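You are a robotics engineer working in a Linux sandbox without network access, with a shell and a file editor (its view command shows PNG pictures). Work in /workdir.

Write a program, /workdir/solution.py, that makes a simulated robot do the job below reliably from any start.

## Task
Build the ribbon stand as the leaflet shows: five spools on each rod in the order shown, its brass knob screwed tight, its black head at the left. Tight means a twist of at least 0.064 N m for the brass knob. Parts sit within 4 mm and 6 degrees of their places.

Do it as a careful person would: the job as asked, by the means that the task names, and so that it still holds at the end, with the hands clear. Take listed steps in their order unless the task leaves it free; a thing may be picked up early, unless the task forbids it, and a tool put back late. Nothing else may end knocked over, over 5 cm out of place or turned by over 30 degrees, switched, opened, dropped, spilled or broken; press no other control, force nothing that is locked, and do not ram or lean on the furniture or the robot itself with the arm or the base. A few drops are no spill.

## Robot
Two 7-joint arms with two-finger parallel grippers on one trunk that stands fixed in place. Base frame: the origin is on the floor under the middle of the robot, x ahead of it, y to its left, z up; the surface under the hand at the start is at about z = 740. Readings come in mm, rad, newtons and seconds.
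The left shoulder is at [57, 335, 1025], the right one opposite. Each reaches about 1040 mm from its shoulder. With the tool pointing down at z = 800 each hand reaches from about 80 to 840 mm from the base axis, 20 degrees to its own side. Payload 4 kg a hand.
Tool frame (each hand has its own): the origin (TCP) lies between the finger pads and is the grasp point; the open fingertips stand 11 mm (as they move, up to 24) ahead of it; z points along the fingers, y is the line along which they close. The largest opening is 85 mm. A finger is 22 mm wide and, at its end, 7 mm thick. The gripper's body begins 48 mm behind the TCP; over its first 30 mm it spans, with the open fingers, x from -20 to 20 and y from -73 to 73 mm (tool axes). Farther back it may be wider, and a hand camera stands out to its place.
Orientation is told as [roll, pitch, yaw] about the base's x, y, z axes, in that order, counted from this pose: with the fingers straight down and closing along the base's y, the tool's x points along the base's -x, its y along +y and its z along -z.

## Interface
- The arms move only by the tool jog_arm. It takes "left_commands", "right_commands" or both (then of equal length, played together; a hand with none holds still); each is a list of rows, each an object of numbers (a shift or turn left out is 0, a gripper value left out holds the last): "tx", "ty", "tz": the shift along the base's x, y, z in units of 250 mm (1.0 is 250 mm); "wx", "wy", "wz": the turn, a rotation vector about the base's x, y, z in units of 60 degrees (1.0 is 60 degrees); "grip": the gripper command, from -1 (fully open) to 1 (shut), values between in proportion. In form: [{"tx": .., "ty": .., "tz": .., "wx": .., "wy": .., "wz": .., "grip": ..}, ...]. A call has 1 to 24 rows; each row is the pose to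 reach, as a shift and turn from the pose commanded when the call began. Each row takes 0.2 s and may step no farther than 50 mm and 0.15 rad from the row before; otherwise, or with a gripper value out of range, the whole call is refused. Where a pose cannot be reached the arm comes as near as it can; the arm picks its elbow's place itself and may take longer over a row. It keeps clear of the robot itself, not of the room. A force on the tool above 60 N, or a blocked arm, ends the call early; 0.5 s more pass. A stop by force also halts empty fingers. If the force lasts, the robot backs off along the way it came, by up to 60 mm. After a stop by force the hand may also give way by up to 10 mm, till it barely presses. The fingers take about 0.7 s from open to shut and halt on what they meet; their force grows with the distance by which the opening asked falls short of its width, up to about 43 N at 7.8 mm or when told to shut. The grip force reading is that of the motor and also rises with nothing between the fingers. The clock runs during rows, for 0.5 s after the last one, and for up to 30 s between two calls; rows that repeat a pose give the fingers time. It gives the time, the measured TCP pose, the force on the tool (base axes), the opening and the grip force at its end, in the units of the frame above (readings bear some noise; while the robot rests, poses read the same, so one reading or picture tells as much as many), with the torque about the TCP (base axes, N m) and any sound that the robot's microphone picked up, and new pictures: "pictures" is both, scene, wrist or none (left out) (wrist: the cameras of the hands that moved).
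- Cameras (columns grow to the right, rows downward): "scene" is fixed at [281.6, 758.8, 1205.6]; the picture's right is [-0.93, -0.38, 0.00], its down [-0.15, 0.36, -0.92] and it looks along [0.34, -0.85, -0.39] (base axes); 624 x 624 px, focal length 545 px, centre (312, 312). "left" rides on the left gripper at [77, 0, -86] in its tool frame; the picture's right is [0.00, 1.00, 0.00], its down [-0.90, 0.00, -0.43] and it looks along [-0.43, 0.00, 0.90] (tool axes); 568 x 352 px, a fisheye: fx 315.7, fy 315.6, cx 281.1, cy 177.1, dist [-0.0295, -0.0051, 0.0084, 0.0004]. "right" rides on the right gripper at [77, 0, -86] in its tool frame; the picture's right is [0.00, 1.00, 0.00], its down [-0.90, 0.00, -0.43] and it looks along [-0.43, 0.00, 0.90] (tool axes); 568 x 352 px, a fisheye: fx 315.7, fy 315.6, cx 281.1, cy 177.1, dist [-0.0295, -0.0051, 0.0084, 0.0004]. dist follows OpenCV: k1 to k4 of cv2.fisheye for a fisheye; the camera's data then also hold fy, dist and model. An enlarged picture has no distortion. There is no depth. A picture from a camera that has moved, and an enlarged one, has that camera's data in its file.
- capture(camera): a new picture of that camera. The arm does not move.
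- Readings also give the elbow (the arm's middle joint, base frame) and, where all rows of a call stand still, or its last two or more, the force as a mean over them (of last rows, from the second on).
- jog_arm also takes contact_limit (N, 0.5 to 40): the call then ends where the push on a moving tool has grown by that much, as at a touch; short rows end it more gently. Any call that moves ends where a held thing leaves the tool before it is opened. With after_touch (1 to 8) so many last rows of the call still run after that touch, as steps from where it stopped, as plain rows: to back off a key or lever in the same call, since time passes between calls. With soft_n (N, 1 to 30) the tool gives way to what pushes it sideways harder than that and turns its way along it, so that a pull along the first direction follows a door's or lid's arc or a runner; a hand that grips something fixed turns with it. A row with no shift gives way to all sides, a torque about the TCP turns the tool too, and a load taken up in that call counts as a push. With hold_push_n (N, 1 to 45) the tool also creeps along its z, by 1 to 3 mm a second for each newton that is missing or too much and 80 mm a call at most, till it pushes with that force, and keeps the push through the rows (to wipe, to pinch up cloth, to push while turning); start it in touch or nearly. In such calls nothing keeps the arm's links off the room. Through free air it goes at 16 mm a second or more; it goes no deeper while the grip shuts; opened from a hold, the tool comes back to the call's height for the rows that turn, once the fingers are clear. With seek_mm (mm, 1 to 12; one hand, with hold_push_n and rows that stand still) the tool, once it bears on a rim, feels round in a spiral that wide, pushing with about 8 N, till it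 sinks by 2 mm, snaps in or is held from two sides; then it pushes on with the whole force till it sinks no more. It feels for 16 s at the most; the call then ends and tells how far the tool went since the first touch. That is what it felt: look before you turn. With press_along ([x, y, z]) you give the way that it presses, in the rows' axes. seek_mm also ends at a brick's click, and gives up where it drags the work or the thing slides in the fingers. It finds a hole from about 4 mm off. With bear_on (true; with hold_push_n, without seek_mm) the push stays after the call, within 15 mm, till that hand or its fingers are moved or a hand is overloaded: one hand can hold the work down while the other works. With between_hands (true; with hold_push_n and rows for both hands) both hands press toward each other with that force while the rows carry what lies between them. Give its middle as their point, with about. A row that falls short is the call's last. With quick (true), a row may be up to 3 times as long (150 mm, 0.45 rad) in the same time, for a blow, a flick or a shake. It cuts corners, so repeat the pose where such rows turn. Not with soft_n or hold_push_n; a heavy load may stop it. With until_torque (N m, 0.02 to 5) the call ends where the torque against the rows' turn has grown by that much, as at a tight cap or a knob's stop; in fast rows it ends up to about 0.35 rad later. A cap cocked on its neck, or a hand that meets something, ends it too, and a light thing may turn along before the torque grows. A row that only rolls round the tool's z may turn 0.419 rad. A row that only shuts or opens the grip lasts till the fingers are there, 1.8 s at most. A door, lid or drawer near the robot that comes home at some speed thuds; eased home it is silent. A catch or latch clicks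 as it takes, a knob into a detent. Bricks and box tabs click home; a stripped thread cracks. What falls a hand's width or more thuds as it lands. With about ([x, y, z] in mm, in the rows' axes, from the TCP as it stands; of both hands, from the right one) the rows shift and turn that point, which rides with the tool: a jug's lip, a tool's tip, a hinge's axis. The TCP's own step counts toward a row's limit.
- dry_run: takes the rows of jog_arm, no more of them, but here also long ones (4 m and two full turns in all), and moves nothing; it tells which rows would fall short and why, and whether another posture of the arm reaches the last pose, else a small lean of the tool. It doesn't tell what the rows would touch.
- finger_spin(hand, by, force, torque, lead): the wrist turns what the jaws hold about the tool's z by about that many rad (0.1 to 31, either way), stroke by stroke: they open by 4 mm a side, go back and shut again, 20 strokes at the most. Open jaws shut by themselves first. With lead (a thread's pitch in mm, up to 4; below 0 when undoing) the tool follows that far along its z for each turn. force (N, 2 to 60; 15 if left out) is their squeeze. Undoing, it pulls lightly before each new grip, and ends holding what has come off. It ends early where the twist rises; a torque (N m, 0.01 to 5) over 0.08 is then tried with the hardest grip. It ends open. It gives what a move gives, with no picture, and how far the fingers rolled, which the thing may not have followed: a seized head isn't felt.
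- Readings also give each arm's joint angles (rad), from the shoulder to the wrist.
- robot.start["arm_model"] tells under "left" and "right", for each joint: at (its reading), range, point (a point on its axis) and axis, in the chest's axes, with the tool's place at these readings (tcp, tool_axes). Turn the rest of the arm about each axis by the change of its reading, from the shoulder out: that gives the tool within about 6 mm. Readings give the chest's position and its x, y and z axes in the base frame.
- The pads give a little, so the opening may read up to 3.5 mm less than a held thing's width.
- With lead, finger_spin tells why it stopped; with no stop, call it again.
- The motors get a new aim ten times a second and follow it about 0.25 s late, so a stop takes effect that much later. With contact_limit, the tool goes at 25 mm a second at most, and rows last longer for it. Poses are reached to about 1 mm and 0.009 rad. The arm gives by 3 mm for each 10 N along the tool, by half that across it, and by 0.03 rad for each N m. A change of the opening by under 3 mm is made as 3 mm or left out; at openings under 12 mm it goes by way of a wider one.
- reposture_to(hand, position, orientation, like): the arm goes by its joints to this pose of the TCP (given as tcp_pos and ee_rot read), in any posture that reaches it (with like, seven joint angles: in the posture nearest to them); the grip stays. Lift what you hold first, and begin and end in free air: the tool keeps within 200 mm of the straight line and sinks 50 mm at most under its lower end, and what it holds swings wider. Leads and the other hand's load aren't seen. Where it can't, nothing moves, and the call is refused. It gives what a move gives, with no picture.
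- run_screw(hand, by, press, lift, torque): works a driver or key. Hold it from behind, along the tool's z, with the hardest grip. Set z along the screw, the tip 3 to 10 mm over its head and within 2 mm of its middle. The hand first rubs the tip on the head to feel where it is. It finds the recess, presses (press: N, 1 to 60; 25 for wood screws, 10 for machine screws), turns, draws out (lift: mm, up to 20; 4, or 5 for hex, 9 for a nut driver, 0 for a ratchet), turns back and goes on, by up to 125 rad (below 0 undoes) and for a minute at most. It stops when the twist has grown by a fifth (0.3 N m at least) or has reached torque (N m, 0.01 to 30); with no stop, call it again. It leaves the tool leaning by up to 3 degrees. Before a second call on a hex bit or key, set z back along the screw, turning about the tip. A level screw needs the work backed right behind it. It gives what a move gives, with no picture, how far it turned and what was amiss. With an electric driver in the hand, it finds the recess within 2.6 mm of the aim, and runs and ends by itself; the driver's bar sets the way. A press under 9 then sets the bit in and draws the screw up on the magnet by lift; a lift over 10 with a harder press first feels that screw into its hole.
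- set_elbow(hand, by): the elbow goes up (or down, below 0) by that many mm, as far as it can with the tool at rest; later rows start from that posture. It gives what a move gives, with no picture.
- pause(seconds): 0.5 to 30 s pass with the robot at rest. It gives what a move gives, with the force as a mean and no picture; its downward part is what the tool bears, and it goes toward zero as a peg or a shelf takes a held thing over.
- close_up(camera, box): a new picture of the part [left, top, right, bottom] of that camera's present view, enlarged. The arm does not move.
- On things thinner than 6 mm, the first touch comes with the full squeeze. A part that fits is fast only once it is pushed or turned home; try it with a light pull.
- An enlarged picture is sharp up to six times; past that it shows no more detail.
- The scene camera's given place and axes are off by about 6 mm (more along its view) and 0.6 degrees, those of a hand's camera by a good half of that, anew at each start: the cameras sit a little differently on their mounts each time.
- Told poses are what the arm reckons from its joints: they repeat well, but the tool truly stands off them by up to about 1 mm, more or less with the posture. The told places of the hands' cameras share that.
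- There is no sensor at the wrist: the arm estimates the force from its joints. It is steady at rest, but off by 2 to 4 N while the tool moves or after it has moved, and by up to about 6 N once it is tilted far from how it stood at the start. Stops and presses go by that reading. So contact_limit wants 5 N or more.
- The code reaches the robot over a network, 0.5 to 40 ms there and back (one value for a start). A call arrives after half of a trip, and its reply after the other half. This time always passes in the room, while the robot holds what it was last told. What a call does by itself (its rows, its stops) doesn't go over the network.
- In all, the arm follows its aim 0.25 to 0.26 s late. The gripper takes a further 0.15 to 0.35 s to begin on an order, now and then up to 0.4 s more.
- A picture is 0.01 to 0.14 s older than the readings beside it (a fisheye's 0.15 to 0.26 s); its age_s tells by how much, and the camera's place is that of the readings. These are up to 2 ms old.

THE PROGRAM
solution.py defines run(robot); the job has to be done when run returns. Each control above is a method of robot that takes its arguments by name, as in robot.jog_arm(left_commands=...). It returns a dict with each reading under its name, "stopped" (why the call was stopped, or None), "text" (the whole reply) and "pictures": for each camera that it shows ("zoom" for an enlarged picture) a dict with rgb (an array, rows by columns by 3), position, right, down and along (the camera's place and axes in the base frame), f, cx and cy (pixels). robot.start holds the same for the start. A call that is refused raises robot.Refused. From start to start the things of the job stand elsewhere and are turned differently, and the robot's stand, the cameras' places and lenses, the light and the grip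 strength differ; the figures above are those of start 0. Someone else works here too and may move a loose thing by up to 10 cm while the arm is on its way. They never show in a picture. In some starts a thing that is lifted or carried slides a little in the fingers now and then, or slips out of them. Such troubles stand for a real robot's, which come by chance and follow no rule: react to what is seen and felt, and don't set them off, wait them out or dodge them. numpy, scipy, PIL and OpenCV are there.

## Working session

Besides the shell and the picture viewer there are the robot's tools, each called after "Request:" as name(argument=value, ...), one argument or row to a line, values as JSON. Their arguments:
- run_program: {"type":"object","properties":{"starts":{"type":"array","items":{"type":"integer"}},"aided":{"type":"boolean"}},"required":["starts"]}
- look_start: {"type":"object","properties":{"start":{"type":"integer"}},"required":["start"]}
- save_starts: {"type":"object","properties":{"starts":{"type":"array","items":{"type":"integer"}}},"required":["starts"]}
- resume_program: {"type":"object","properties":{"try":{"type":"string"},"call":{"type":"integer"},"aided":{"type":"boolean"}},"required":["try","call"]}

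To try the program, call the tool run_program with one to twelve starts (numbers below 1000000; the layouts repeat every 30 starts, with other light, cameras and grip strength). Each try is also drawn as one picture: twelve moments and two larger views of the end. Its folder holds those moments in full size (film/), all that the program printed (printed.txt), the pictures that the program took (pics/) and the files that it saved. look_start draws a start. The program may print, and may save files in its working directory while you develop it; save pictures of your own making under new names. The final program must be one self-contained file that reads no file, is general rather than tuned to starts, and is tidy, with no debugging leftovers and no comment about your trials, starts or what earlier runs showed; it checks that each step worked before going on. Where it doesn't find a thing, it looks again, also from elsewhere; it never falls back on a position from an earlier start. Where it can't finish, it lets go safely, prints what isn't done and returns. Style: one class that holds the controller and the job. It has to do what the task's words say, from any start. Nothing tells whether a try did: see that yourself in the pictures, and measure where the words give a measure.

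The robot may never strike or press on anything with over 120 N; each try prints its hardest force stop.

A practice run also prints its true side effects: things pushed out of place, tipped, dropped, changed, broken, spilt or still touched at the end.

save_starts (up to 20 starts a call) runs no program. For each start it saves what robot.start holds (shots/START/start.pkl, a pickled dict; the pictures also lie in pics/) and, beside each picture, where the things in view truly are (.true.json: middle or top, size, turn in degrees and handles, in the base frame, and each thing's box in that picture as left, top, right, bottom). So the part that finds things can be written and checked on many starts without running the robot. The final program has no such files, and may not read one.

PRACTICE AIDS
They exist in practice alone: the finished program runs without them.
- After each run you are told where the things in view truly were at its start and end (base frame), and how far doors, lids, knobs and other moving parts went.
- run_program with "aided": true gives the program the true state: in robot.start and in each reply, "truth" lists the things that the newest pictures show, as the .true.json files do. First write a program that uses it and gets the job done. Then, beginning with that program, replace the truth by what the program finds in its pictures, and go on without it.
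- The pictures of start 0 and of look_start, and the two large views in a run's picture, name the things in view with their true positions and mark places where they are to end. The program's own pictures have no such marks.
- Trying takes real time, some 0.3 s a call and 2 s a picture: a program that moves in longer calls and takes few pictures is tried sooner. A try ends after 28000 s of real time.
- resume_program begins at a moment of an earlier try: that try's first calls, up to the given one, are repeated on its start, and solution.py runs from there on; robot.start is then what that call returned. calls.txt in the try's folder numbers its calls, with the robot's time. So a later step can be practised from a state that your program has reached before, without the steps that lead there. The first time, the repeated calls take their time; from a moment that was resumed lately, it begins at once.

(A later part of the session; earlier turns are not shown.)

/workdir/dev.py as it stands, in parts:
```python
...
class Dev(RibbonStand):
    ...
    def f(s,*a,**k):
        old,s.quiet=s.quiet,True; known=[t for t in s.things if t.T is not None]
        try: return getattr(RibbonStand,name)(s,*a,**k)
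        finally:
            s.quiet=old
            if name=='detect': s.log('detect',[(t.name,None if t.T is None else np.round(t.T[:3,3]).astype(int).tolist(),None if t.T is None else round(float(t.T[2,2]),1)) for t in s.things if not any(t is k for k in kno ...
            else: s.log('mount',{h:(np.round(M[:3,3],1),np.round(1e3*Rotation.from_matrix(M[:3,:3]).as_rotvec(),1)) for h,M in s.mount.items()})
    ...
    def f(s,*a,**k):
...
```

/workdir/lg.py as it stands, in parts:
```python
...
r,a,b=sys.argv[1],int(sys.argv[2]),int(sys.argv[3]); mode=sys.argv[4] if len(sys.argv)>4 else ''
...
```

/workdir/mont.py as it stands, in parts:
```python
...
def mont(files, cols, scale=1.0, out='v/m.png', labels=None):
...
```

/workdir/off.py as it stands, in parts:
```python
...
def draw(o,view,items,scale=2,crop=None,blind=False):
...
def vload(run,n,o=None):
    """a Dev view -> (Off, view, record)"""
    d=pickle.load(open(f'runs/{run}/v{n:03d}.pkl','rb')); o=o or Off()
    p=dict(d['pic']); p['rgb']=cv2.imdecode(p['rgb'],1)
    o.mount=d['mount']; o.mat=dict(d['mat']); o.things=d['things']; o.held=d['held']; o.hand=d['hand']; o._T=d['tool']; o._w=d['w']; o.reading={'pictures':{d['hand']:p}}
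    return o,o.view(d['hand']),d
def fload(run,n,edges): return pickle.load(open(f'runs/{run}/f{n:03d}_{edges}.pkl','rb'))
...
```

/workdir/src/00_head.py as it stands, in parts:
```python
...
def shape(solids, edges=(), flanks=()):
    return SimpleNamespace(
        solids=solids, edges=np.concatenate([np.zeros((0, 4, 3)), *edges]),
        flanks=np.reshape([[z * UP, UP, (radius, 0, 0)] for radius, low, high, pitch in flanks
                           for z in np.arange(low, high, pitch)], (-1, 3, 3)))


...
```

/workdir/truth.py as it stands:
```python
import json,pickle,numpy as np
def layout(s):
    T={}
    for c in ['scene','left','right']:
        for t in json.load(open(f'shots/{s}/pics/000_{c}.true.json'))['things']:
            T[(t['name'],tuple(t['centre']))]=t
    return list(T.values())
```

```bash
cd /workdir && cat src/30_job.py; cat dev.py; cat off.py; cat lg.py; cat build.py
```

```text
    # ---- Knowing where things are

    def survey(self, aside):
        """Both hands look the table over from several places, so far from its middle. Returns their views."""
        views, working = [], self.hand
        for x, tilt, share in ((560, 10, 0.5), (650, 25, 0), (500, 10, 0)):
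            ways = {}
            for hand, side in SIDE.items():
                goal = aimed((x, aside * side, TABLE + 300), tilt, share * self.twist(hand))
                ways[hand] = self.way(hand, goal, max(goal[2, 3], self.tool(hand)[2, 3]))
            if self.follow(ways, None if self.held else 85, look=True):
                views += [self.view(hand) for hand in SIDE]
        self.follow({hand: self.way(hand, PARKED[hand], TABLE + 300) for hand in SIDE if hand != working})
        return views

    def look_round(self):
        views = [self.view(hand) for hand in SIDE] + self.survey(220)
        self.calibrate(views)
        self.detect(views)
        for thing in self.things:
            if thing.T is None:
                self.search(thing)
        self.things += [part("groove", "groove", thing.T) for thing in self.named("panel") if thing.T is not None]

    def look_at(self, point):
        """Views of a spot on the table from three sides."""
        tools, views = pose((*point[:2], TABLE)) @ LOOKOUTS, []
        if not self.held:
            self.use(min(SIDE, key=lambda hand: self.strain(hand, tools).min() + 0.2 * (hand != self.hand)))
        strains = self.strain(self.hand, tools)
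        while len(views) < 3 and strains.min() < 1:
            tool = tools[strains.argmin()]
            views.append(self.travel(tool, None if self.held else 85, look=True))
            strains[length(apply(tools, CAMERA)[:, 0] - apply(tool, CAMERA)) < 100] = 1
        return views

    def search(self, thing):
        """Looks for a missing thing round where it was last seen, and then all over the table."""
        if thing.guesses:
            self.detect(self.look_at(thing.guesses[0][:3, 3]))
        for aside in (220, 400):
            if thing.T is None:
                self.park()
                self.detect(self.survey(aside))

    def need(self, *things):
        """Those of these things whose places are known, after a search for the missing ones."""
        for thing in things:
            if thing.T is None:
                self.search(thing)
        found = [thing for thing in things if thing.T is not None]
        if not found:
            raise self.Setback(f"the {things[0].name} is nowhere to be seen")
        return found

    def lose(self, thing):
        thing.guesses, thing.T = [thing.T], None

    def confirm(self, thing, view):
        """Corrects a thing's pose from a near view; it counts as missing if it isn't where it was."""
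        has_yaw = thing.kind in ("base", "panel")
        T, share = self.fit([view], shape_of(thing), thing.T, (7, 7, 0.7, 0, 0, 0.05 * has_yaw), self.solids(thing))
        found_again = any(apart(guess, thing.T) < 4 for guess in thing.guesses)
        if not share or share < (0.4 if found_again else 0.6):
            self.lose(thing)
            raise self.Setback(f"the {thing.name} isn't where it was")
        thing.T = T

    # ---- Taking and placing

    def grip(self, thing, grip):
        """Looks at a thing from close by and puts the open fingers round it."""
        self.confirm(thing, self.travel(drawn_back(thing.T @ grip.tool, grip.run_in), grip.opening, look=True))
        tool = thing.T @ grip.tool
        entry = drawn_back(tool, grip.run_in - 10)
        if not self.follow({self.hand: straight(self.tool(self.hand), entry) + straight(entry, tool, 10)},
                           contact_limit=10):
            self.back_off(grip)
            self.lose(thing)
            raise self.Setback(f"the fingers met something on their way to the {thing.name}")

    def take(self, plan):
        """Grips a thing as planned and, unless it is the base, lifts it."""
        thing, grip = plan.thing, plan.grip
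        self.use(plan.hand)
        thing.T = plan.start
        self.grip(thing, grip)
        self.set_opening(0)
        if abs(self.opening(self.hand) - grip.width) > 3.5:
            self.back_off(grip)
            self.lose(thing)
            raise self.Setback(f"the fingers missed the {thing.name}")
        off = inverse(self.tool(self.hand)) @ thing.T @ grip.tool
        T = pose(off[:3, 3] * (1, 0, 1), turn_between(pose(), off) * (0, 1, 0)) @ inverse(grip.tool)
        self.held = SimpleNamespace(thing=thing, grip=grip, T=T, origin=thing.T, misses=0)
        if thing is not self.base:
            self.glide(raised(self.tool(self.hand), 40), 15)

    def back_off(self, grip):
        """Opens the fingers, draws them back and returns the view from there."""
        self.held = None
        self.set_opening(grip.opening)
        if not self.glide(drawn_back(self.tool(self.hand), grip.run_in), 20, look=True):
            self.glide(self.tool(self.hand), look=True)
        return self.view(self.hand)

    def carry(self, T):
        """Brings the held thing to a pose and returns the view from there."""
        return self.travel(T @ inverse(self.held.T), look=True)

    def refit(self, view):
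        """Finds how the held thing sits in the fingers. Returns how far it has slid, or None if that isn't seen.

        A panel is seen edge on, which shows its shift along the edge and no more.
        """
        thing = self.held.thing
        if thing.kind == "panel":
            frame, slack, starts = thing.T, (0.5, 4, 0, 0, 0, 0), [pose((0, y, 0)) for y in (0, -6, 6, -12, 12)]
        else:
            frame, slack = view.tool, (4, 0.5, 4, 0, 0.06, 0)
            starts = [pose((x, 0, z), (0, turn, 0)) for x, z, turn in grid([0, -7, 7], [0, -7, 7], [0, -0.12, 0.12])]
        inner = inverse(frame) @ thing.T
        form = shape_of(part("hand", "hand", None, part(thing.kind, thing.name, inner, *thing.parts)))
        fits = [self.fit([view], form, frame @ start, slack) for start in starts]
        T, share = max(fits, key=lambda fit: (fit[1] or 0) - 0.004 * apart(fit[0], frame))
        if not share or share < 0.5:
            return None
        thing.T = T @ inner
        self.held.T = inverse(view.tool) @ thing.T
        return apart(T, frame)

    def lower(self, T, height, force=8):
        """Lowers the held thing to a pose, feeling its way from so far above. Returns how far short it stopped."""
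        tool = T @ inverse(self.held.T)
        above = raised(tool, height)
        self.glide(raised(tool, max(height, self.held.thing.T[2, 3] - T[2, 3])), 25)
        self.glide(above, 10)
        self.follow({self.hand: straight(above, tool, 5)}, contact_limit=force)
        return self.held.thing.T[2, 3] - T[2, 3]

    def insert(self, T):
        """Lowers the held panel into its slots, feeling round for them if it lands on their rims."""
        if self.lower(T, 19) > 8:
            self.follow({self.hand: [self.tool(self.hand)] * 2}, hold_push_n=8, seek_mm=5, press_along=[0, 0, -1])
        return self.held.thing.T[2, 3] - T[2, 3]

    def withdraw(self, height, reason):
        """Lifts the held thing off again after a miss."""
        self.held.misses += 1
        self.glide(raised(self.tool(self.hand), height - self.held.thing.T[2, 3]), 15)
        raise self.Setback(reason)

    def set_down(self, T):
        """Puts the held thing down and lets go of it."""
        thing, grip = self.held.thing, self.held.grip
        if thing is self.base:
            self.glide(T @ inverse(self.held.T), 10)
        else:
            self.refit(self.carry(raised(T, 30)))
            if thing.kind == "panel":
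                self.insert(T)
            else:
                self.lower(raised(T, -1), 15, 6)
        thing.T = T
        view = self.back_off(grip)
        thing.T = T
        self.confirm(thing, view)

    def make_way(self, things, outlook):
        """Moves the first of these things for which that helps to a place where outlook() gives a good plan."""
        for thing in [thing for thing in things if thing.kind != "panel"]:
            options, start = [], thing.T
            for T in self.free_places(thing):
                thing.T = T
                later = outlook()
                thing.T = start
                move = later and self.plan([thing], T, 1 if thing is self.base else 30)
                if move:
                    options.append((later.cost + 0.5 * move.cost + 0.02 * len(options), move))
                if len(options) == 12:
                    break
            if options:
                move = min(options, key=lambda option: option[0])[1]
                self.take(move)
                return self.set_down(move.goal)

    def fetch(self, things, whole, seat, rise):
        """Takes one of these things so that it can go to its seat on the whole. Returns the seat as it is turned."""
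        self.need(whole)
        if self.held:
            thing = self.held.thing
            goal = self.easiest(self.hand, self.held.grip, whole.T @ seat @ TURNS[thing.kind], rise, self.solids(thing))[1]
            if goal is not None and self.held.misses < (6 if thing.kind == "panel" else 2):
                return inverse(whole.T) @ goal
            self.set_down(self.held.origin)
        things = self.need(*things)

        def outlook():
            return self.plan(things, whole.T @ seat, rise)

        if not outlook():
            self.make_way([*things, whole], outlook)
        plan = outlook()
        if not plan:
            raise self.Setback(f"there is no way to bring the {things[0].name} to the {whole.name}")
        self.take(plan)
        return inverse(whole.T) @ plan.goal

    def hover(self, whole, seat, rise, aside=0):
        """Holds the part over its seat, or so far short of it, and finds both in the picture."""
        view = self.carry(raised(whole.T @ seat, rise) @ pose((-aside, 0, 0)))
        slid = self.refit(view)
        self.confirm(whole, view)
        if slid is None and self.held.thing.kind != "panel":
            self.held.misses += 1
            raise self.Setback(f"the {self.held.thing.name} doesn't sit in the fingers as it should")
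        return slid

    def let_go(self, whole, seat):
        """Lets go of the held part and sees whether it sits on its seat."""
        thing = self.held.thing
        view = self.back_off(self.held.grip)
        self.things = [other for other in self.things if other is not thing]
        thing.T = seat
        whole.parts.append(thing)
        self.confirm(whole, view)
        self.part_offset(whole, thing, view)

    def part_offset(self, whole, thing, view):
        """How far a mounted part is seen to be off its seat, in its own axes, or None if it isn't seen there."""
        rest = part(whole.kind, whole.name, whole.T, *[other for other in whole.parts if other is not thing])
        others = self.solids(whole) + placed(whole.T, shape_of(rest).solids)
        slack = (0.5, 0.5, 6, 0, 0, 0) if whole.kind == "rod" else (3, 3, 3, 0, 0, 0)
        T, share = self.fit([view], shape_of(thing), whole.T @ thing.T, slack, others)
        return (inverse(whole.T @ thing.T) @ T)[:3, 3] if share and share > 0.5 else None

    # ---- The steps

    def named(self, name):
        return [thing for thing in self.things if thing.name == name]

    def square_up(self, x):
        """Stands the held panel on the base, beside its slots, and lets it settle between loosened fingers."""
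        beside = self.base.T @ pose((0.7 * x, 0, 16))
        self.lower(raised(beside, -10), 26)
        self.set_opening(14)
        self.set_opening(0)
        self.held.T = inverse(self.tool(self.hand)) @ beside
        self.glide(raised(self.tool(self.hand), 19), 10)

    def set_panel(self, x):
        base = self.base
        seat = self.fetch(self.named("panel"), base, pose((x, 0, 0)), 35)
        slid = self.hover(base, seat, 35)
        if slid is None or slid > 2 or self.held.misses % 2:
            self.square_up(x)
            self.hover(base, seat, 35)
        if self.insert(base.T @ seat) > 3:
            self.withdraw(base.T[2, 3] + 35, "the panel's tabs don't go into their slots")
        self.let_go(base, seat)

    def choose_rod(self, notch, colours):
        """Picks the rod that is easier to load and to take up afterwards, and moves it if it has to be."""
        rods, knobs, first = (self.need(*self.named(name)) for name in ("rod", "knob", colours[0]))
        self.need(self.base)

        def outlook(rod):
            plans = [self.plan(first, rod.T @ pose(30 * UP), 132)]
            rod.parts = [part("spool", colour, pose((28 + 22 * k) * UP)) for k, colour in enumerate(colours)]
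            plans += [self.plan(knobs, rod.T @ pose(146 * UP), 18),
                      self.plan([rod], self.base.T @ notch, 55, GRASPS["loaded rod"])]
            rod.parts = []
            return SimpleNamespace(cost=sum(plan.cost for plan in plans)) if all(plans) else None

        self.rod = min(rods, key=lambda rod: getattr(outlook(rod), "cost", np.inf))
        if not outlook(self.rod):
            self.make_way([self.rod], lambda: outlook(self.rod))

    def thread(self, colour):
        rod, height = self.rod, 28 + 22 * len(self.rod.parts)
        rise = 162 - height
        seat = self.fetch(self.named(colour), rod, pose((height + 2) * UP), rise)
        self.hover(rod, seat, rise, 75)
        if self.lower(rod.T @ seat, rise - 6) > 6:
            self.withdraw(rod.T[2, 3] + 166, f"the {colour} spool doesn't go down the rod")
        self.let_go(rod, pose(height * UP))

    def start_knob(self):
        rod = self.rod
        seat = self.fetch(self.named("knob"), rod, pose(146 * UP), 18)
        self.hover(rod, seat, 18, 40)
        if self.lower(rod.T @ seat, 10, 5) > 5:
            self.withdraw(rod.T[2, 3] + 166, "the knob doesn't go onto the rod's tip")
        self.wind(4)
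        self.let_go(rod, pose(148.5 * UP))

    def wind(self, press):
        """Turns the gripped knob as far as the wrist goes, pressing the rod so many mm against the table."""
        start, turn = self.tool(self.hand), self.twist(self.hand) + 2.6
        self.follow({self.hand: [raised(start, -press - angle / (2 * np.pi)) @ yawed(0, 0, 0, angle)
                                 for angle in np.linspace(0, turn, int(turn / 0.24) + 2)]})
        push = self.reading[self.hand + "_ft_force"][2]
        self.glide(raised(self.tool(self.hand), press))
        return push

    def strokes(self, presses):
        """Turns the knob in once for each of these presses, and then sees how high it sits."""
        rod, knob = self.rod, self.rod.parts[-1]
        self.need(rod)
        grip = GRASPS["knob"][0]
        cost, T, hand = min(((*self.easiest(hand, grip, rod.T @ knob.T @ SPINS, 1, self.solids(rod)), hand)
                             for hand in SIDE), key=lambda option: option[0] + 0.5 * (option[2] != self.hand))
        self.use(hand)
        self.grip(rod, SimpleNamespace(**{**vars(grip), "tool": inverse(rod.T) @ T @ grip.tool}))
        for press in presses:
            start, turn = self.tool(hand), 2.6 - self.twist(hand)
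            self.follow({hand: [start @ yawed(0, 0, 0, -a) for a in np.linspace(0, turn, int(turn / 0.26) + 2)]})
            self.set_opening(0)
            self.wind(press)
            self.set_opening(38)
        view = self.back_off(grip)
        self.confirm(rod, view)
        self.part_offset(rod, knob, view)

    def cap(self):
        if self.rod.parts[-1].kind != "knob":
            self.start_knob()
        self.strokes([5] * 4)
        self.rod.parts[-1].T = pose(145.2 * UP)
        self.strokes([5] * 3)
        self.rod.parts[-1].T = pose(143 * UP)
        self.strokes([8] * 2)

    def lay(self, notch):
        base = self.base
        seat = self.fetch([self.rod], base, notch, 55)
        self.hover(base, seat, 55)
        if self.lower(raised(base.T @ seat, -1), 45) > 5:
            self.withdraw((base.T @ seat)[2, 3] + 55, "the rod doesn't go into its notches")
        self.let_go(base, seat)

    def attempt(self, step, *arguments):
        for _ in range(8):
            try:
                return step(*arguments)
            except self.Setback as setback:
                reason = setback
        raise reason

    def build(self):
        self.look_round()
        for x in (-67, 67):
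            self.attempt(self.set_panel, x)
        for _, (y, z), colours in ROWS:
            notch = pose((-85.5, y, z), (0, np.pi / 2, 0))
            self.attempt(self.choose_rod, notch, colours)
            for colour in colours:
                self.attempt(self.thread, colour)
            self.attempt(self.cap)
            self.attempt(self.lay, notch)
        self.park()


def run(robot):
    RibbonStand(robot).build()
import pickle as _pk, time as _tm, traceback as _tb, json as _js
class Dev(RibbonStand):
    def __init__(s,robot):
        s.L=open('log.txt','w',buffering=1); s.nv=0; s.calls=0; s.quiet=False; s.t0=_tm.time(); s.depth=0; s.truth=None; s.said=0
        RibbonStand.__init__(s,robot)
    def log(s,*a): print('%4d %6.1f'%(s.calls,s.reading['clock']),*a,file=s.L)
    def obey(s,control,**kw):
        before={h:s.tool(h) for h in SIDE}
        def wrapped(**k):
            r=control(**k); s.calls+=1; s.reading=r
            for h in SIDE:
                rows=k.get(h+'_commands')
                if rows or k.get('hand')==h:
                    e=''
                    if rows:
                        q=rows[-1]; G=pose(before[h][:3,3]+250*np.array([q.get(c,0) for c in('tx','ty','tz')]),np.radians(60)*np.array([q.get(c,0) for c in('wx','wy','wz')]))@pose(-before[h][:3,3])@before[h]
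                        e='n%d err %s %s'%(len(rows),np.round((s.tool(h)-G)[:3,3],1),np.round(1e3*turn_between(G,s.tool(h))).astype(int))
                    s.log('   ',h[0],e,'p',np.round(r[h+'_tcp_pos']).astype(int),'q',np.round(r[h+'_joint angles'],1),'ez',round(r[h+'_elbow'][2]),'F',r[h+'_ft_force'],'Tz',r[h+'_wrist_torque'][2],'w',r[h+'_width'],
                      ' | '.join(l for l in r['text'].split('\n') if l.strip() and 'joints allow' not in l and not l.startswith(('left_','right_','chest','clock','picture','pics')))[:260])
            if r.get('truth'): s.truth=r['truth']
            return r
        RibbonStand.obey(s,wrapped,**kw)
    def view(s,hand):
        v=RibbonStand.view(s,hand); v.n=s.nv; s.nv+=1; v.truth=s.reading.get('truth')
        p=dict(s.reading['pictures'][hand]); p['rgb']=cv2.imencode('.png',p['rgb'])[1]
        _pk.dump(dict(pic=p,hand=hand,tool=v.tool,w=s.opening(hand),mount=s.mount,mat=s.mat,things=s.things,held=s.held,truth=v.truth,call=s.calls),open('v%03d.pkl'%v.n,'wb'))
        return v
    def fit(s,views,form,T,slack,others=()):
        R,sh=RibbonStand.fit(s,views,form,T,slack,others)
        if not s.quiet:
            d=inverse(T)@R; s.log('  fit v%d'%views[0].n,'edges',len(form.edges),'share',sh and round(sh,2),'d',np.round(d[:3,3],1),np.round(1e3*Rotation.from_matrix(d[:3,:3]).as_rotvec()).astype(int))
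            _pk.dump(dict(views=[v.n for v in views],form=form,T0=T,T=R,slack=slack,others=others,share=sh,mount=s.mount),open('f%03d_%d.pkl'%(views[0].n,len(form.edges)),'wb'))
        return R,sh
    def against_truth(s,thing,view):
        if not view.truth or thing.T is None: return
        c=apply(thing.T,dict(base=(0,0,-9),panel=(0,0,53.5),rod=(0,0,76),spool=(0,0,11),knob=(0,0,14))[thing.kind])
        key=dict(base='stand base',panel='panel',rod='rod',knob='knob').get(thing.kind,thing.name+' ribbon')
        ts=[t for t in view.truth if key in t['name']]
        if ts:
            t=min(ts,key=lambda t:length(c-t['centre'])); s.log('  TRUTH',thing.name,'est-true',np.round(c-t['centre'],1),'yaw',round(np.degrees(heading(thing.T[:3,0])),1),t['yaw'],'tilt',round(np.degrees(np.arccos(min(1,thing.T[2,2]))),1),t.get('tilt'))
    def confirm(s,thing,view,*a,**k):
        r=RibbonStand.confirm(s,thing,view,*a,**k); s.against_truth(thing,view); return r
    def refit(s,view):
        old,s.quiet=s.quiet,True; T0=s.held.T; shares=[]
        fit=s.fit
        def spy(*a,**k):
            r=fit(*a,**k); shares.append(r[1] or 0); return r
        s.fit=spy
        try: r=RibbonStand.refit(s,view)
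        finally: s.quiet=old; del s.fit
        d=s.held.T@inverse(T0)
        s.log('  refit v%d'%view.n,r if r is None else round(r,1),'share0 %.2f max %.2f'%(shares[0],max(shares)),np.round(d[:3,3],1),np.round(1e3*turn_between(pose(),d)).astype(int)); s.against_truth(s.held.thing,view); return r
    def part_offset(s,whole,part,view):
        r=RibbonStand.part_offset(s,whole,part,view); s.log('  offset',part.name,r if r is None else np.round(r,1))
        s.against_truth(SimpleNamespace(kind=part.kind,name=part.name,T=whole.T@part.T),view); return r
def _quiet(name):
    def f(s,*a,**k):
        old,s.quiet=s.quiet,True; known=[t for t in s.things if t.T is not None]
        try: return getattr(RibbonStand,name)(s,*a,**k)
        finally:
            s.quiet=old
            if name=='detect': s.log('detect',[(t.name,None if t.T is None else np.round(t.T[:3,3]).astype(int).tolist(),None if t.T is None else round(float(t.T[2,2]),1)) for t in s.things if not any(t is k for k in known)])
            else: s.log('mount',{h:(np.round(M[:3,3],1),np.round(1e3*Rotation.from_matrix(M[:3,:3]).as_rotvec(),1)) for h,M in s.mount.items()})
    setattr(Dev,name,f)
for _n in('calibrate','detect'): _quiet(_n)
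def _traced(name):
    def f(s,*a,**k):
        def d(x):
            if hasattr(x,'kind'): return x.name
            if isinstance(x,list): return ','.join(map(d,x))
            if hasattr(x,'grip') and hasattr(x,'cost'): return '%s %s cost %.2f tilt %d'%(x.thing.name,x.hand,x.cost,round(np.degrees(np.arccos(-x.grip.tool[2,2]))))
            return str(x) if isinstance(x,(str,int,float,tuple)) else '.'
        s.log('>',name,*map(d,a))
        try: r=getattr(RibbonStand,name)(s,*a,**k)
        except RibbonStand.Setback as e:
            if not hasattr(e,'told'): e.told=1; s.log('SETBACK',e); s.said+=1; s.said<6 and print(s.calls,e)
            raise
        if isinstance(r,(float,bool)): s.log('<',name,round(r,1))
        return r
    if hasattr(RibbonStand,name): setattr(Dev,name,f)
for _n in 'set_panel thread cap lay take lower search start_afresh make_way set_down square_up insert choose_rod start_knob strokes wind look_at survey'.split(): _traced(_n)
def run(robot):
    s=Dev(robot)
    try: s.build()
    except Exception as e:
        s.log(_tb.format_exc()); print('EXC',repr(e))
    s.log('END real',round(_tm.time()-s.t0)); print('calls',s.calls,'clock',s.reading['clock'])
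import pickle, numpy as np, cv2, subprocess, time
subprocess.run(['python3','/workdir/build.py'])
from core import *
from truth import layout
from mont import mont
np.set_printoptions(precision=2,suppress=True,linewidth=200)
class Off(RibbonStand):
    def __init__(s):
        s._T=pose(); RibbonStand.__init__(s,SimpleNamespace(start={'chest position':[0,0,1025],'chest axes':np.eye(3)}))
    def tool(s,h): return s._T
    def opening(s,h): return s._w
    def mk(s,h,pic,tool,w=85):
        T=pose(tool[0]); T[:3,:3]=tool[1]; s._T=T; s._w=w; s.reading={'pictures':{h:pic}}
        return s.view(h)
    def load(s,f,h):
        p=pickle.load(open(f,'rb')); return s.mk(h,p,p['tool'],p['width'])
def survey(n):
    o=Off(); d=pickle.load(open(f'runs/017_start{n}/survey.pkl','rb'))
    return o,[o.mk(*v) for v in d['V']]
def draw(o,view,items,scale=2,crop=None,blind=False):
    im=np.clip(view.rgb*170,0,255).astype(np.uint8)[...,::-1].copy()
    im=cv2.resize(im,None,fx=scale,fy=scale,interpolation=cv2.INTER_CUBIC)
    if blind:
        for c in cv2.findContours(view.blind,cv2.RETR_LIST,cv2.CHAIN_APPROX_NONE)[0]: cv2.polylines(im,[((c+.5)*scale).astype(np.int32)],True,(0,255,255),1)
    U=[]
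    for form,T,*kw in items:
        m=o.visible_edges(view,SHAPES[form] if isinstance(form,str) else form,T,kw[0] if kw else ())
        for u in o.project(view,apply(T,m[:,0])):
            U.append((u+.5)*scale); cv2.circle(im,tuple(np.rint(((u+.5)*scale-.5)*16).astype(int)),16,(0,0,255),-1,cv2.LINE_AA,4)
    if crop and U:
        U=np.array(U); a=np.maximum(U.min(0)-crop,0).astype(int); b=(U.max(0)+crop).astype(int); im=im[a[1]:b[1],a[0]:b[0]]
    return im
def truthT(t):
    x,y,z=t['centre']; n=t['name']; a=np.radians(t['yaw'])
    if 'base' in n: return 'base',yawed(x,y,758,a)
    if 'panel' in n: return 'panel',yawed(x,y,762,a)
    return ('spool' if 'ribbon' in n else 'rod' if 'rod' in n else 'knob'),yawed(x,y,740,0)
def vload(run,n,o=None):
    """a Dev view -> (Off, view, record)"""
    d=pickle.load(open(f'runs/{run}/v{n:03d}.pkl','rb')); o=o or Off()
    p=dict(d['pic']); p['rgb']=cv2.imdecode(p['rgb'],1)
    o.mount=d['mount']; o.mat=dict(d['mat']); o.things=d['things']; o.held=d['held']; o.hand=d['hand']; o._T=d['tool']; o._w=d['w']; o.reading={'pictures':{d['hand']:p}}
    return o,o.view(d['hand']),d
def fload(run,n,edges): return pickle.load(open(f'runs/{run}/f{n:03d}_{edges}.pkl','rb'))
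def rv(T): return Rotation.from_matrix(T[:3,:3]).as_rotvec()
import sys,re
r,a,b=sys.argv[1],int(sys.argv[2]),int(sys.argv[3]); mode=sys.argv[4] if len(sys.argv)>4 else ''
for l in open(f'/workdir/runs/{r}/log.txt'):
    m=re.match(r' *(\d+) +[\d.]+ (.*)',l)
    if not m or not a<=int(m.group(1))<=b: continue
    t=m.group(2); mv=t.startswith('    ')
    if mv and 's' in mode and t.strip().count(' ')<60 and not re.search('[a-z]{5}',t): continue
    if mv and 'q' not in mode: t=re.sub(r'q \[[^]]*\] ez \d+ ','',t)
    print(m.group(1),re.sub(r' +',' ',t).replace('[ ','[')[:230])
import glob,sys
src=''.join(open(f).read() for f in sorted(glob.glob('/workdir/src/*.py')))
open('/workdir/core.py','w').write(src)
if len(sys.argv)>1:
    open('/workdir/solution.py','w').write(src+''.join('\n\n'+open(f).read() for f in sys.argv[1:] if f!='final'))
```

```bash
cd /workdir && ls runs | tail -20 && python3 lg.py 020_start12 118 175 | cut -c1-210; grep -n -A14 Traceback runs/020_start12/log.txt | cut -c1-160
```

```text
017_start10
017_start13
017_start14
017_start2
017_start3
017_start4
017_start5
017_start6
017_start8
017_start9
018_start0
018_start10
018_start12
018_start7
019_start14
019_start7
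020_start1
020_start10
020_start12
020_start7
118  l n4 err [0.2 -0.4 0. ] [0 0 0] p [426 186 961] F [-1.0, 0.1, 1.6] Tz -0.05 w 45.2 
118  fit v35 edges 736 share 0.67 d [-1.1 -0.6 0.1] [0 0 0]
118  TRUTH rod est-true [-1.9 -0.5 2.5] yaw 0.0 98.0 tilt 0.0 0
118  fit v35 edges 128 share 0.74 d [0. 0.3 0.3] [0 0 0]
118  offset knob [0. 0.3 0.3]
118  TRUTH knob est-true [-52.9 -120.5 151. ] yaw 0.0 7.0 tilt 0.0 0
118 > strokes 5,5,5,5
119  l n12 err [-0.1 0.6 0.4] [-1 -3 2] p [427 184 963] F [-0.9, 1.4, 1.5] Tz -0.01 w 45.2 
119  fit v36 edges 736 share 0.66 d [0.8 -0.9 0.1] [0 0 0]
119  TRUTH rod est-true [-1. -1.4 2.6] yaw 0.0 98.0 tilt 0.0 0
120  l n5 err [0.3 0.2 -1. ] [-1 -2 0] p [428 183 922] F [-0.6, 1.1, 1.3] Tz 0.03 w 45.2 
121  l n18 err [0.2 -0.4 0.9] [4 -7 3] p [428 182 923] F [-0.5, -0.5, 0.1] Tz -0.07 w 45.2 
122  l n1 err [-0.2 -0.1 -0.1] [-1 1 -2] p [428 182 923] F [0.2, 0.5, 0.4] Tz -0.08 w 27.6 
122 > wind 5
123  l n23 err [0.4 -0.5 4.3] [1 1 1] p [429 182 921] F [-0.7, 0.8, 7.6] Tz -0.1 w 27.3 
124  l n1 err [-0.8 0.8 -4.4] [0 4 0] p [428 183 922] F [-1.6, 0.5, -0.8] Tz -0.12 w 27.3 
124 < wind 7.6
125  l n1 err [0.2 -0.1 -0.1] [0 0 0] p [428 182 922] F [-1.0, 0.3, 0.6] Tz -0.11 w 38.0 
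126  l n22 err [-0.7 0.5 -0.2] [2 -1 4] p [427 183 922] F [-1.0, -1.0, 0.7] Tz -0.03 w 38.0 
127  l n1 err [0.3 -0.2 1.1] [-4 8 -1] p [428 183 923] F [0.0, -0.4, 1.6] Tz 0.0 w 27.6 
127 > wind 5
128  l n23 err [1.4 -0.3 4.1] [4 -8 -9] p [429 182 921] F [-0.4, 0.3, 10.3] Tz 0.04 w 27.6 
129  l n1 err [-1.2 0.7 -4.9] [0 3 0] p [428 183 921] F [-0.6, 1.0, 0.9] Tz 0.0 w 27.6 
129 < wind 10.3
130  l n1 err [0. -0.1 0. ] [0 2 0] p [428 183 921] F [-0.6, 1.0, 0.4] Tz 0.0 w 38.5 
131  l n22 err [-0.4 -0.9 0.7] [-2 -1 12] p [428 182 922] F [-1.0, 1.1, 1.0] Tz 0.02 w 38.5 
132  l n1 err [0. 0.1 0.1] [0 0 -11] p [428 182 922] F [-0.5, 0.9, 0.9] Tz 0.01 w 28.1 
132 > wind 5
133  l n23 err [1.8 0.6 4. ] [3 -1 4] p [429 183 920] F [-0.3, 1.6, 9.8] Tz -0.04 w 28.1 
134  l n1 err [-1.5 -0.3 -4.9] [0 0 -1] p [428 183 920] F [0.5, 0.3, 0.4] Tz -0.07 w 28.1 
134 < wind 9.8
135  l n1 err [0. 0.1 0.1] [0 0 0] p [428 183 920] F [0.1, 0.0, 0.1] Tz -0.06 w 38.5 
136  l n21 err [0. -0.2 -0.3] [4 6 7] p [428 182 920] F [-0.5, 0.7, 1.8] Tz -0.07 w 38.5 
137  l n1 err [0. -0.1 0.7] [1 1 -10] p [428 182 921] F [-0.1, 0.1, 1.6] Tz -0.04 w 27.6 
137 > wind 5
138  l n23 err [0.8 -0.1 4. ] [-1 -12 6] p [429 182 919] F [0.5, 1.2, 9.0] Tz -0.03 w 27.6 
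139  l n1 err [-1.1 0.3 -4.8] [-1 5 -1] p [428 183 919] F [0.2, -0.1, 1.1] Tz -0.05 w 27.6 
139 < wind 9.0
140  l n1 err [0.1 -0.1 0. ] [8 4 -1] p [428 182 919] F [-0.4, 0.6, 0.2] Tz 0.02 w 38.5 
141  l n1 err [0. 0. 0.] [0 0 0] p [428 182 919] F [-0.6, 0.8, -0.1] Tz 0.02 w 45.2 
142  l n5 err [0.2 -0.1 0.8] [-2 -2 0] p [428 182 960] F [-1.1, -0.7, 1.1] Tz -0.02 w 45.2 
142  fit v37 edges 736 share 0.57 d [-3.6 0.3 -0.3] [0 0 0]
142 SETBACK the rod isn't where it was
142 > cap
142 > strokes 5,5,5,5
142 > search rod
142 > look_at .
143  l n24 err [0.1 0.9 -0.2] [3 -6 0] p [474 480 1010] F [0.0, -0.4, 1.6] Tz 0.03 w 45.2 
144  l n4 err [0. -0.6 0. ] [0 4 0] p [480 519 1010] F [-1.0, 0.8, 1.2] Tz -0.1 w 45.2 
145  r n23 err [-0.5 -0.3 0.3] [2 1 -4] p [415 167 970] F [0.3, -1.2, -0.8] Tz 0.14 w 84.8 
146  r n11 err [0. -0. -0.3] [-2 -4 -3] p [428 53 970] F [-2.8, -2.1, -2.0] Tz -0.1 w 85.3 
147  r p [428 53 970] F [-0.5, -1.3, -0.2] Tz 0.17 w 84.8 right hand out of reach, approached as far as the arm can: row 1
148  r n12 err [0.2 0.7 0.1] [1 -1 2] p [528 100 970] F [-0.9, -2.2, -0.2] Tz -0.32 w 84.8 
148 detect [('rod', None, None)]
149  r n23 err [0.1 -0.8 -0.2] [7 -1 -2] p [480 -521 1010] F [0.8, -0.8, -0.9] Tz 0.05 w 84.8 
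149 > survey 220
150  l n13 err [-0.2 -0.1 0. ] [0 1 3] p [560 220 1040] F [-0.2, 0.3, -0.3] Tz -0.03 w 85.3 
150  r n13 err [0.5 0.9 -0.3] [-3 -2 1] p [560 -219 1040] F [-0.2, -0.3, -2.2] Tz 0.21 w 84.8 
151  l n6 err [-0.1 0.1 0.2] [0 -4 -4] p [650 220 1040] F [-0.9, -0.1, 1.6] Tz -0.09 w 85.3 
151  r n6 err [-0.2 -0.3 -0.1] [-4 5 2] p [650 -220 1040] F [0.1, -0.7, -0.9] Tz 0.18 w 84.8 
152  l n7 err [0. -0.1 0. ] [-2 2 0] p [500 220 1040] F [0.0, 1.3, 0.7] Tz -0.06 w 85.3 
152  r n7 err [-0.2 -0.3 0.9] [2 -1 1] p [500 -220 1041] F [-0.1, -0.3, -0.7] Tz 0.04 w 84.8 
153  l n10 err [0. 0.5 0.3] [-2 2 0] p [480 520 1010] F [-0.9, -0.3, 1.2] Tz 0.06 w 85.3 
153 detect [('rod', None, None)]
154  r n10 err [-0.1 -1.1 -0.4] [2 -1 1] p [480 -521 1010] F [0.3, -0.3, -0.6] Tz -0.03 w 84.8 
154 > survey 400
155  l n8 err [-0.2 -0.2 0.3] [5 0 5] p [560 400 1040] F [0.4, 1.2, 0.3] Tz 0.08 w 85.3 
155  r n8 err [-0.4 1. -0.2] [-3 1 -8] p [560 -399 1040] F [-1.1, -0.6, -0.5] Tz -0.03 w 85.3 
156  l n6 err [-0.1 -0.2 0. ] [-5 0 -2] p [650 400 1040] F [0.3, -1.1, 0.3] Tz 0.12 w 85.3 
156  r n6 err [0.2 0.1 0.5] [4 -6 3] p [650 -400 1040] F [-0.2, 0.3, -1.8] Tz 0.1 w 85.3 
157  l n8 err [0. 0.5 0.2] [2 1 -3] p [500 400 1040] F [0.4, 1.8, 0.8] Tz 0.02 w 85.3 
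157  r n8 err [0.1 -0.3 -0.5] [-4 2 5] p [500 -400 1040] F [-0.6, -0.3, -0.2] Tz -0.05 w 84.8 
158  l n7 err [-0.5 -0.4 -0.6] [0 1 -2] p [480 520 1009] F [-0.2, -0.6, 1.5] Tz -0.05 w 85.3 
158 detect [('rod', None, None)]
158 SETBACK the rod is nowhere to be seen
158 > cap
158 > strokes 5,5,5,5
158 > search rod
158 > look_at .
159  r n22 err [0.3 -0.4 0. ] [-3 2 -2] p [415 167 970] F [-0.8, -0.8, -1.5] Tz 0.03 w 84.8 
160  r n11 err [-0.6 0.4 0.4] [0 -4 4] p [427 53 970] F [-1.9, -0.9, -0.3] Tz -0.06 w 84.8 
161  r n12 err [-0. -0.5 0. ] [-1 1 -4] p [528 99 970] F [-0.3, -2.7, 0.5] Tz -0.21 w 84.8 
161 detect [('rod', None, None)]
162  r n23 err [0.1 -0.1 0.2] [7 0 -3] p [480 -520 1010] F [-0.9, -0.5, 0.3] Tz 0.04 w 84.8 
162 > survey 220
163  l n13 err [0. -0.2 -0.2] [-2 -2 6] p [560 220 1040] F [1.5, 0.0, 1.7] Tz 0.04 w 85.3 
163  r n13 err [0.3 0.3 -0.3] [-3 -4 3] p [560 -220 1040] F [-1.3, -1.0, -2.1] Tz -0.03 w 84.8 
164  l n6 err [-0.2 0.8 1.1] [-3 0 0] p [650 221 1041] F [-1.2, 0.3, 1.1] Tz -0.05 w 85.3 
164  r n6 err [-0.1 0.7 0.2] [2 2 1] p [650 -219 1040] F [-1.0, 0.4, -0.4] Tz 0.07 w 85.3 
165  l n8 err [0.5 -0.4 -0.5] [2 -1 -1] p [500 220 1040] F [-0.3, 1.0, 1.0] Tz 0.01 w 85.3 
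165  r n8 err [0.2 -0.2 -0.3] [-3 -1 -5] p [500 -220 1040] F [-2.0, -1.3, -1.7] Tz 0.04 w 84.8 
166  l n10 err [-0.7 0.1 -0.6] [2 -1 -1] p [479 520 1009] F [-0.8, 0.2, 1.6] Tz 0.0 w 85.3 
166 detect [('rod', None, None)]
167  r n10 err [-0.6 -0.7 0.3] [-4 0 5] p [479 -521 1010] F [-0.5, -0.5, -0.7] Tz 0.15 w 84.8 
167 > survey 400
168  l n8 err [-0.2 -0.3 -0.1] [3 0 -2] p [560 400 1040] F [-0.5, 1.5, 0.2] Tz -0.09 w 85.3 
168  r n8 err [0.7 1. 0.1] [4 3 -4] p [561 -399 1040] F [0.9, -0.4, -1.3] Tz 0.11 w 84.8 
169  l n6 err [0.2 -0.2 0.1] [-3 1 -2] p [650 400 1040] F [-1.9, 1.4, -0.3] Tz -0.1 w 85.3 
169  r n6 err [-0.4 -0.4 -0.1] [0 0 6] p [650 -400 1040] F [-0.5, 0.1, -1.5] Tz 0.15 w 84.8 
170  l n8 err [-0.1 0.7 -0.3] [-1 -5 7] p [500 401 1040] F [-0.2, 1.2, 1.9] Tz -0.08 w 85.3 
170  r n8 err [-0.1 0.4 -0.7] [-2 2 -2] p [500 -400 1039] F [0.1, 0.2, -0.3] Tz 0.08 w 84.8 
171  l n7 err [0.3 -0.2 -0.4] [-3 5 -5] p [480 520 1010] F [-0.9, 1.0, 0.2] Tz 0.02 w 85.3 
171 detect [('rod', [836, -195, 740], 1.0)]
172  r n7 err [-0.1 -0.6 0.9] [-2 2 -2] p [480 -521 1011] F [-0.3, -0.5, -2.4] Tz 0.04 w 84.8 
172 Traceback (most recent call last):
172 END real 616
385: 172  416.6 Traceback (most recent call last):
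386-  File "solution.py", line 1282, in run
387-    try: s.build()
388-         ~~~~~~~^^
389-  File "solution.py", line 1190, in build
390-    self.attempt(self.cap)
391-    ~~~~~~~~~~~~^^^^^^^^^^
392-  File "solution.py", line 1176, in attempt
393-    return step(*arguments)
394-  File "solution.py", line 1272, in f
395-    try: r=getattr(RibbonStand,name)(s,*a,**k)
396-           ~~~~~~~~~~~~~~~~~~~~~~~~~^^^^^^^^^^
397-  File "solution.py", line 1159, in cap
398-    self.strokes([5] * 4)
399-    ~~~~~~~~~~~~^^^^^^^^^
```

```bash
cd /workdir && cat > s1.py <<'EOF'
from off import *
import sys
ims=[]
for run,n,e in (('020_start12',36,736),('020_start12',37,736)):
    o,v,d=vload(run,n); f=fload(run,n,e)
    ims.append(draw(o,v,[(f['form'],f['T'],f['others'])],scale=4,crop=60))
    ims.append(draw(o,v,[(f['form'],f['T'],f['others'])],scale=4,crop=60)*0+0)
    print([ (t['name'],t['centre'],t.get('tilt')) for t in v and d['truth'] if 'rod' in t['name'] or 'ribbon' in t['name'] and abs(t['centre'][0]-428)<10], f['T'][:3,3])
cv2.imwrite('v/a.png',mont([ims[0],ims[2]],2) if False else np.hstack([cv2.resize(i,(700,700*i.shape[0]//i.shape[1]))[:600] for i in (ims[0],ims[2])]))
EOF
python3 s1.py; cat mont.py
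```

```text
[('spool rod', [429.0, 184.0, 816.0], 0), ('red ribbon spool', [429.0, 184.0, 779.0], 0), ('orange ribbon spool', [429.0, 183.0, 801.0], 0), ('yellow ribbon spool', [430.0, 183.0, 823.0], 0), ('green ribbon spool', [429.0, 183.0, 845.0], 0), ('teal ribbon spool', [429.0, 183.0, 867.0], 0), ('spool rod', [412.0, 248.0, 816.0], 0)] [427.96 182.64 742.57]
[('spool rod', [427.0, 184.0, 816.0], 0), ('red ribbon spool', [427.0, 184.0, 779.0], 0), ('orange ribbon spool', [427.0, 183.0, 801.0], 0), ('yellow ribbon spool', [427.0, 183.0, 823.0], 0), ('green ribbon spool', [427.0, 183.0, 845.0], 0), ('teal ribbon spool', [427.0, 183.0, 867.0], 0), ('spool rod', [412.0, 248.0, 816.0], 0)] [424.32 182.92 742.27]
import sys, cv2, numpy as np
def mont(files, cols, scale=1.0, out='v/m.png', labels=None):
    ims=[]
    for i,f in enumerate(files):
        im=cv2.imread(f) if isinstance(f,str) else f.copy()
        if scale!=1: im=cv2.resize(im,None,fx=scale,fy=scale,interpolation=cv2.INTER_AREA if scale<1 else cv2.INTER_CUBIC)
        if labels: cv2.putText(im,str(labels[i]),(4,16),0,0.5,(0,0,255),2)
        ims.append(im)
    h=max(i.shape[0] for i in ims); w=max(i.shape[1] for i in ims)
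    rows=(len(ims)+cols-1)//cols
    M=np.zeros((rows*h,cols*w,3),np.uint8)
    for k,im in enumerate(ims):
        M[k//cols*h:k//cols*h+im.shape[0],k%cols*w:k%cols*w+im.shape[1]]=im
    cv2.imwrite(out,M)
if __name__=='__main__':
    import os
    mont(sys.argv[4:],int(sys.argv[2]),float(sys.argv[3]),sys.argv[1],[os.path.basename(f)[:-4] for f in sys.argv[4:]])
```

View /workdir/v/a.png

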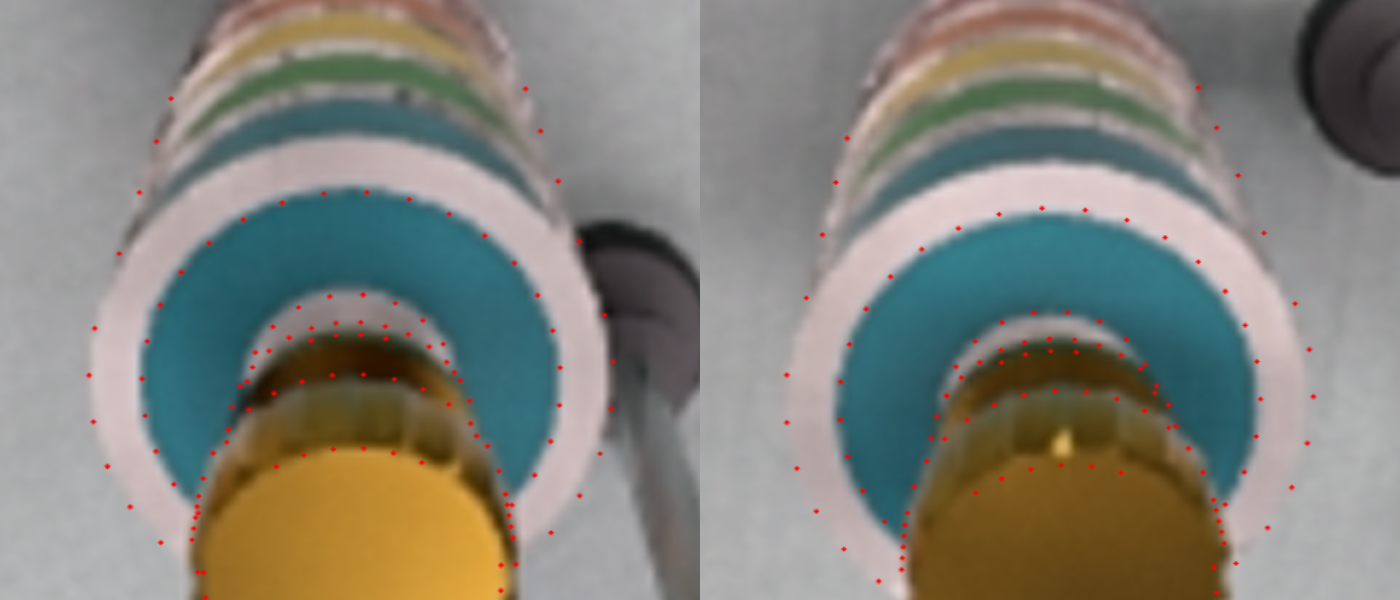

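```bash
cd /workdir && python3 lg.py 020_start10 118 160 s | cut -c1-200 | grep -v '^[0-9]*  [lr] n' ; cat > s1.py <<'EOF'
from off import *
ims=[]
for n in (41,42,43):
    o,v,d=vload('020_start10',n)
    ims.append(draw(o,v,[],scale=2))
mont(ims,1,out='v/a.png')
EOF
python3 s1.py
```

```text
118 > wind 5
120 < wind 8.2
123  fit v36 edges 736 share 0.66 d [-1.8 -0.1 -0.3] [0 0 0]
123  TRUTH rod est-true [-2. -0.2 1.3] yaw 0.0 -174.0 tilt 0.0 0
123  fit v36 edges 128 share 0.67 d [0.1 0. -1.4] [0 0 0]
123  offset knob [0.1 0. -1.4]
123  TRUTH knob est-true [105. -252.2 149.8] yaw 0.0 111.0 tilt 0.0 0
123 > strokes 5,5,5
125  fit v37 edges 736 share 0.69 d [1.4 0.8 -0.1] [0 0 0]
125  TRUTH rod est-true [-0.7 0.5 1.2] yaw 0.0 -174.0 tilt 0.0 0
128 > wind 5
130 < wind 6.8
133 > wind 5
135 < wind 7.4
138 > wind 5
140 < wind 8.0
143  fit v38 edges 736 share 0.67 d [-2. -0. -0.3] [0 0 0]
143  TRUTH rod est-true [-2.6 0.5 0.8] yaw 0.0 123.0 tilt 0.0 0
143  fit v38 edges 128 share 0.7 d [0. -0.4 -0.3] [0 0 0]
143  offset knob [0. -0.4 -0.3]
143  TRUTH knob est-true [104.4 -251.5 146. ] yaw 0.0 111.0 tilt 0.0 0
143 > strokes 8,8
145  fit v39 edges 736 share 0.65 d [1.5 0.6 0.1] [0 0 0]
145  TRUTH rod est-true [-1.1 1.1 0.9] yaw 0.0 123.0 tilt 0.0 0
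148 > wind 8
150 < wind 9.9
153 > wind 8
155 < wind 9.9
158  fit v40 edges 736 share 0.6 d [-1.2 -0.9 0.2] [0 0 0]
158  TRUTH rod est-true [-1.3 -0.8 1.1] yaw 0.0 -98.0 tilt 0.0 0
158  fit v40 edges 128 share 0.56 d [0. 0.2 0.4] [0 0 0]
158  offset knob [0. 0.2 0.4]
158  TRUTH knob est-true [104.7 -251.8 144.1] yaw 0.0 111.0 tilt 0.0 0
158 > lay .
158 > take rod left cost 0.72 tilt 88
160  fit v41 edges 736 share 0.73 d [-1.4 0.5 -1.2] [0 0 0]
160  TRUTH rod est-true [-1.3 0.7 -0.1] yaw -70.0 -98.0 tilt 0.0 0
```

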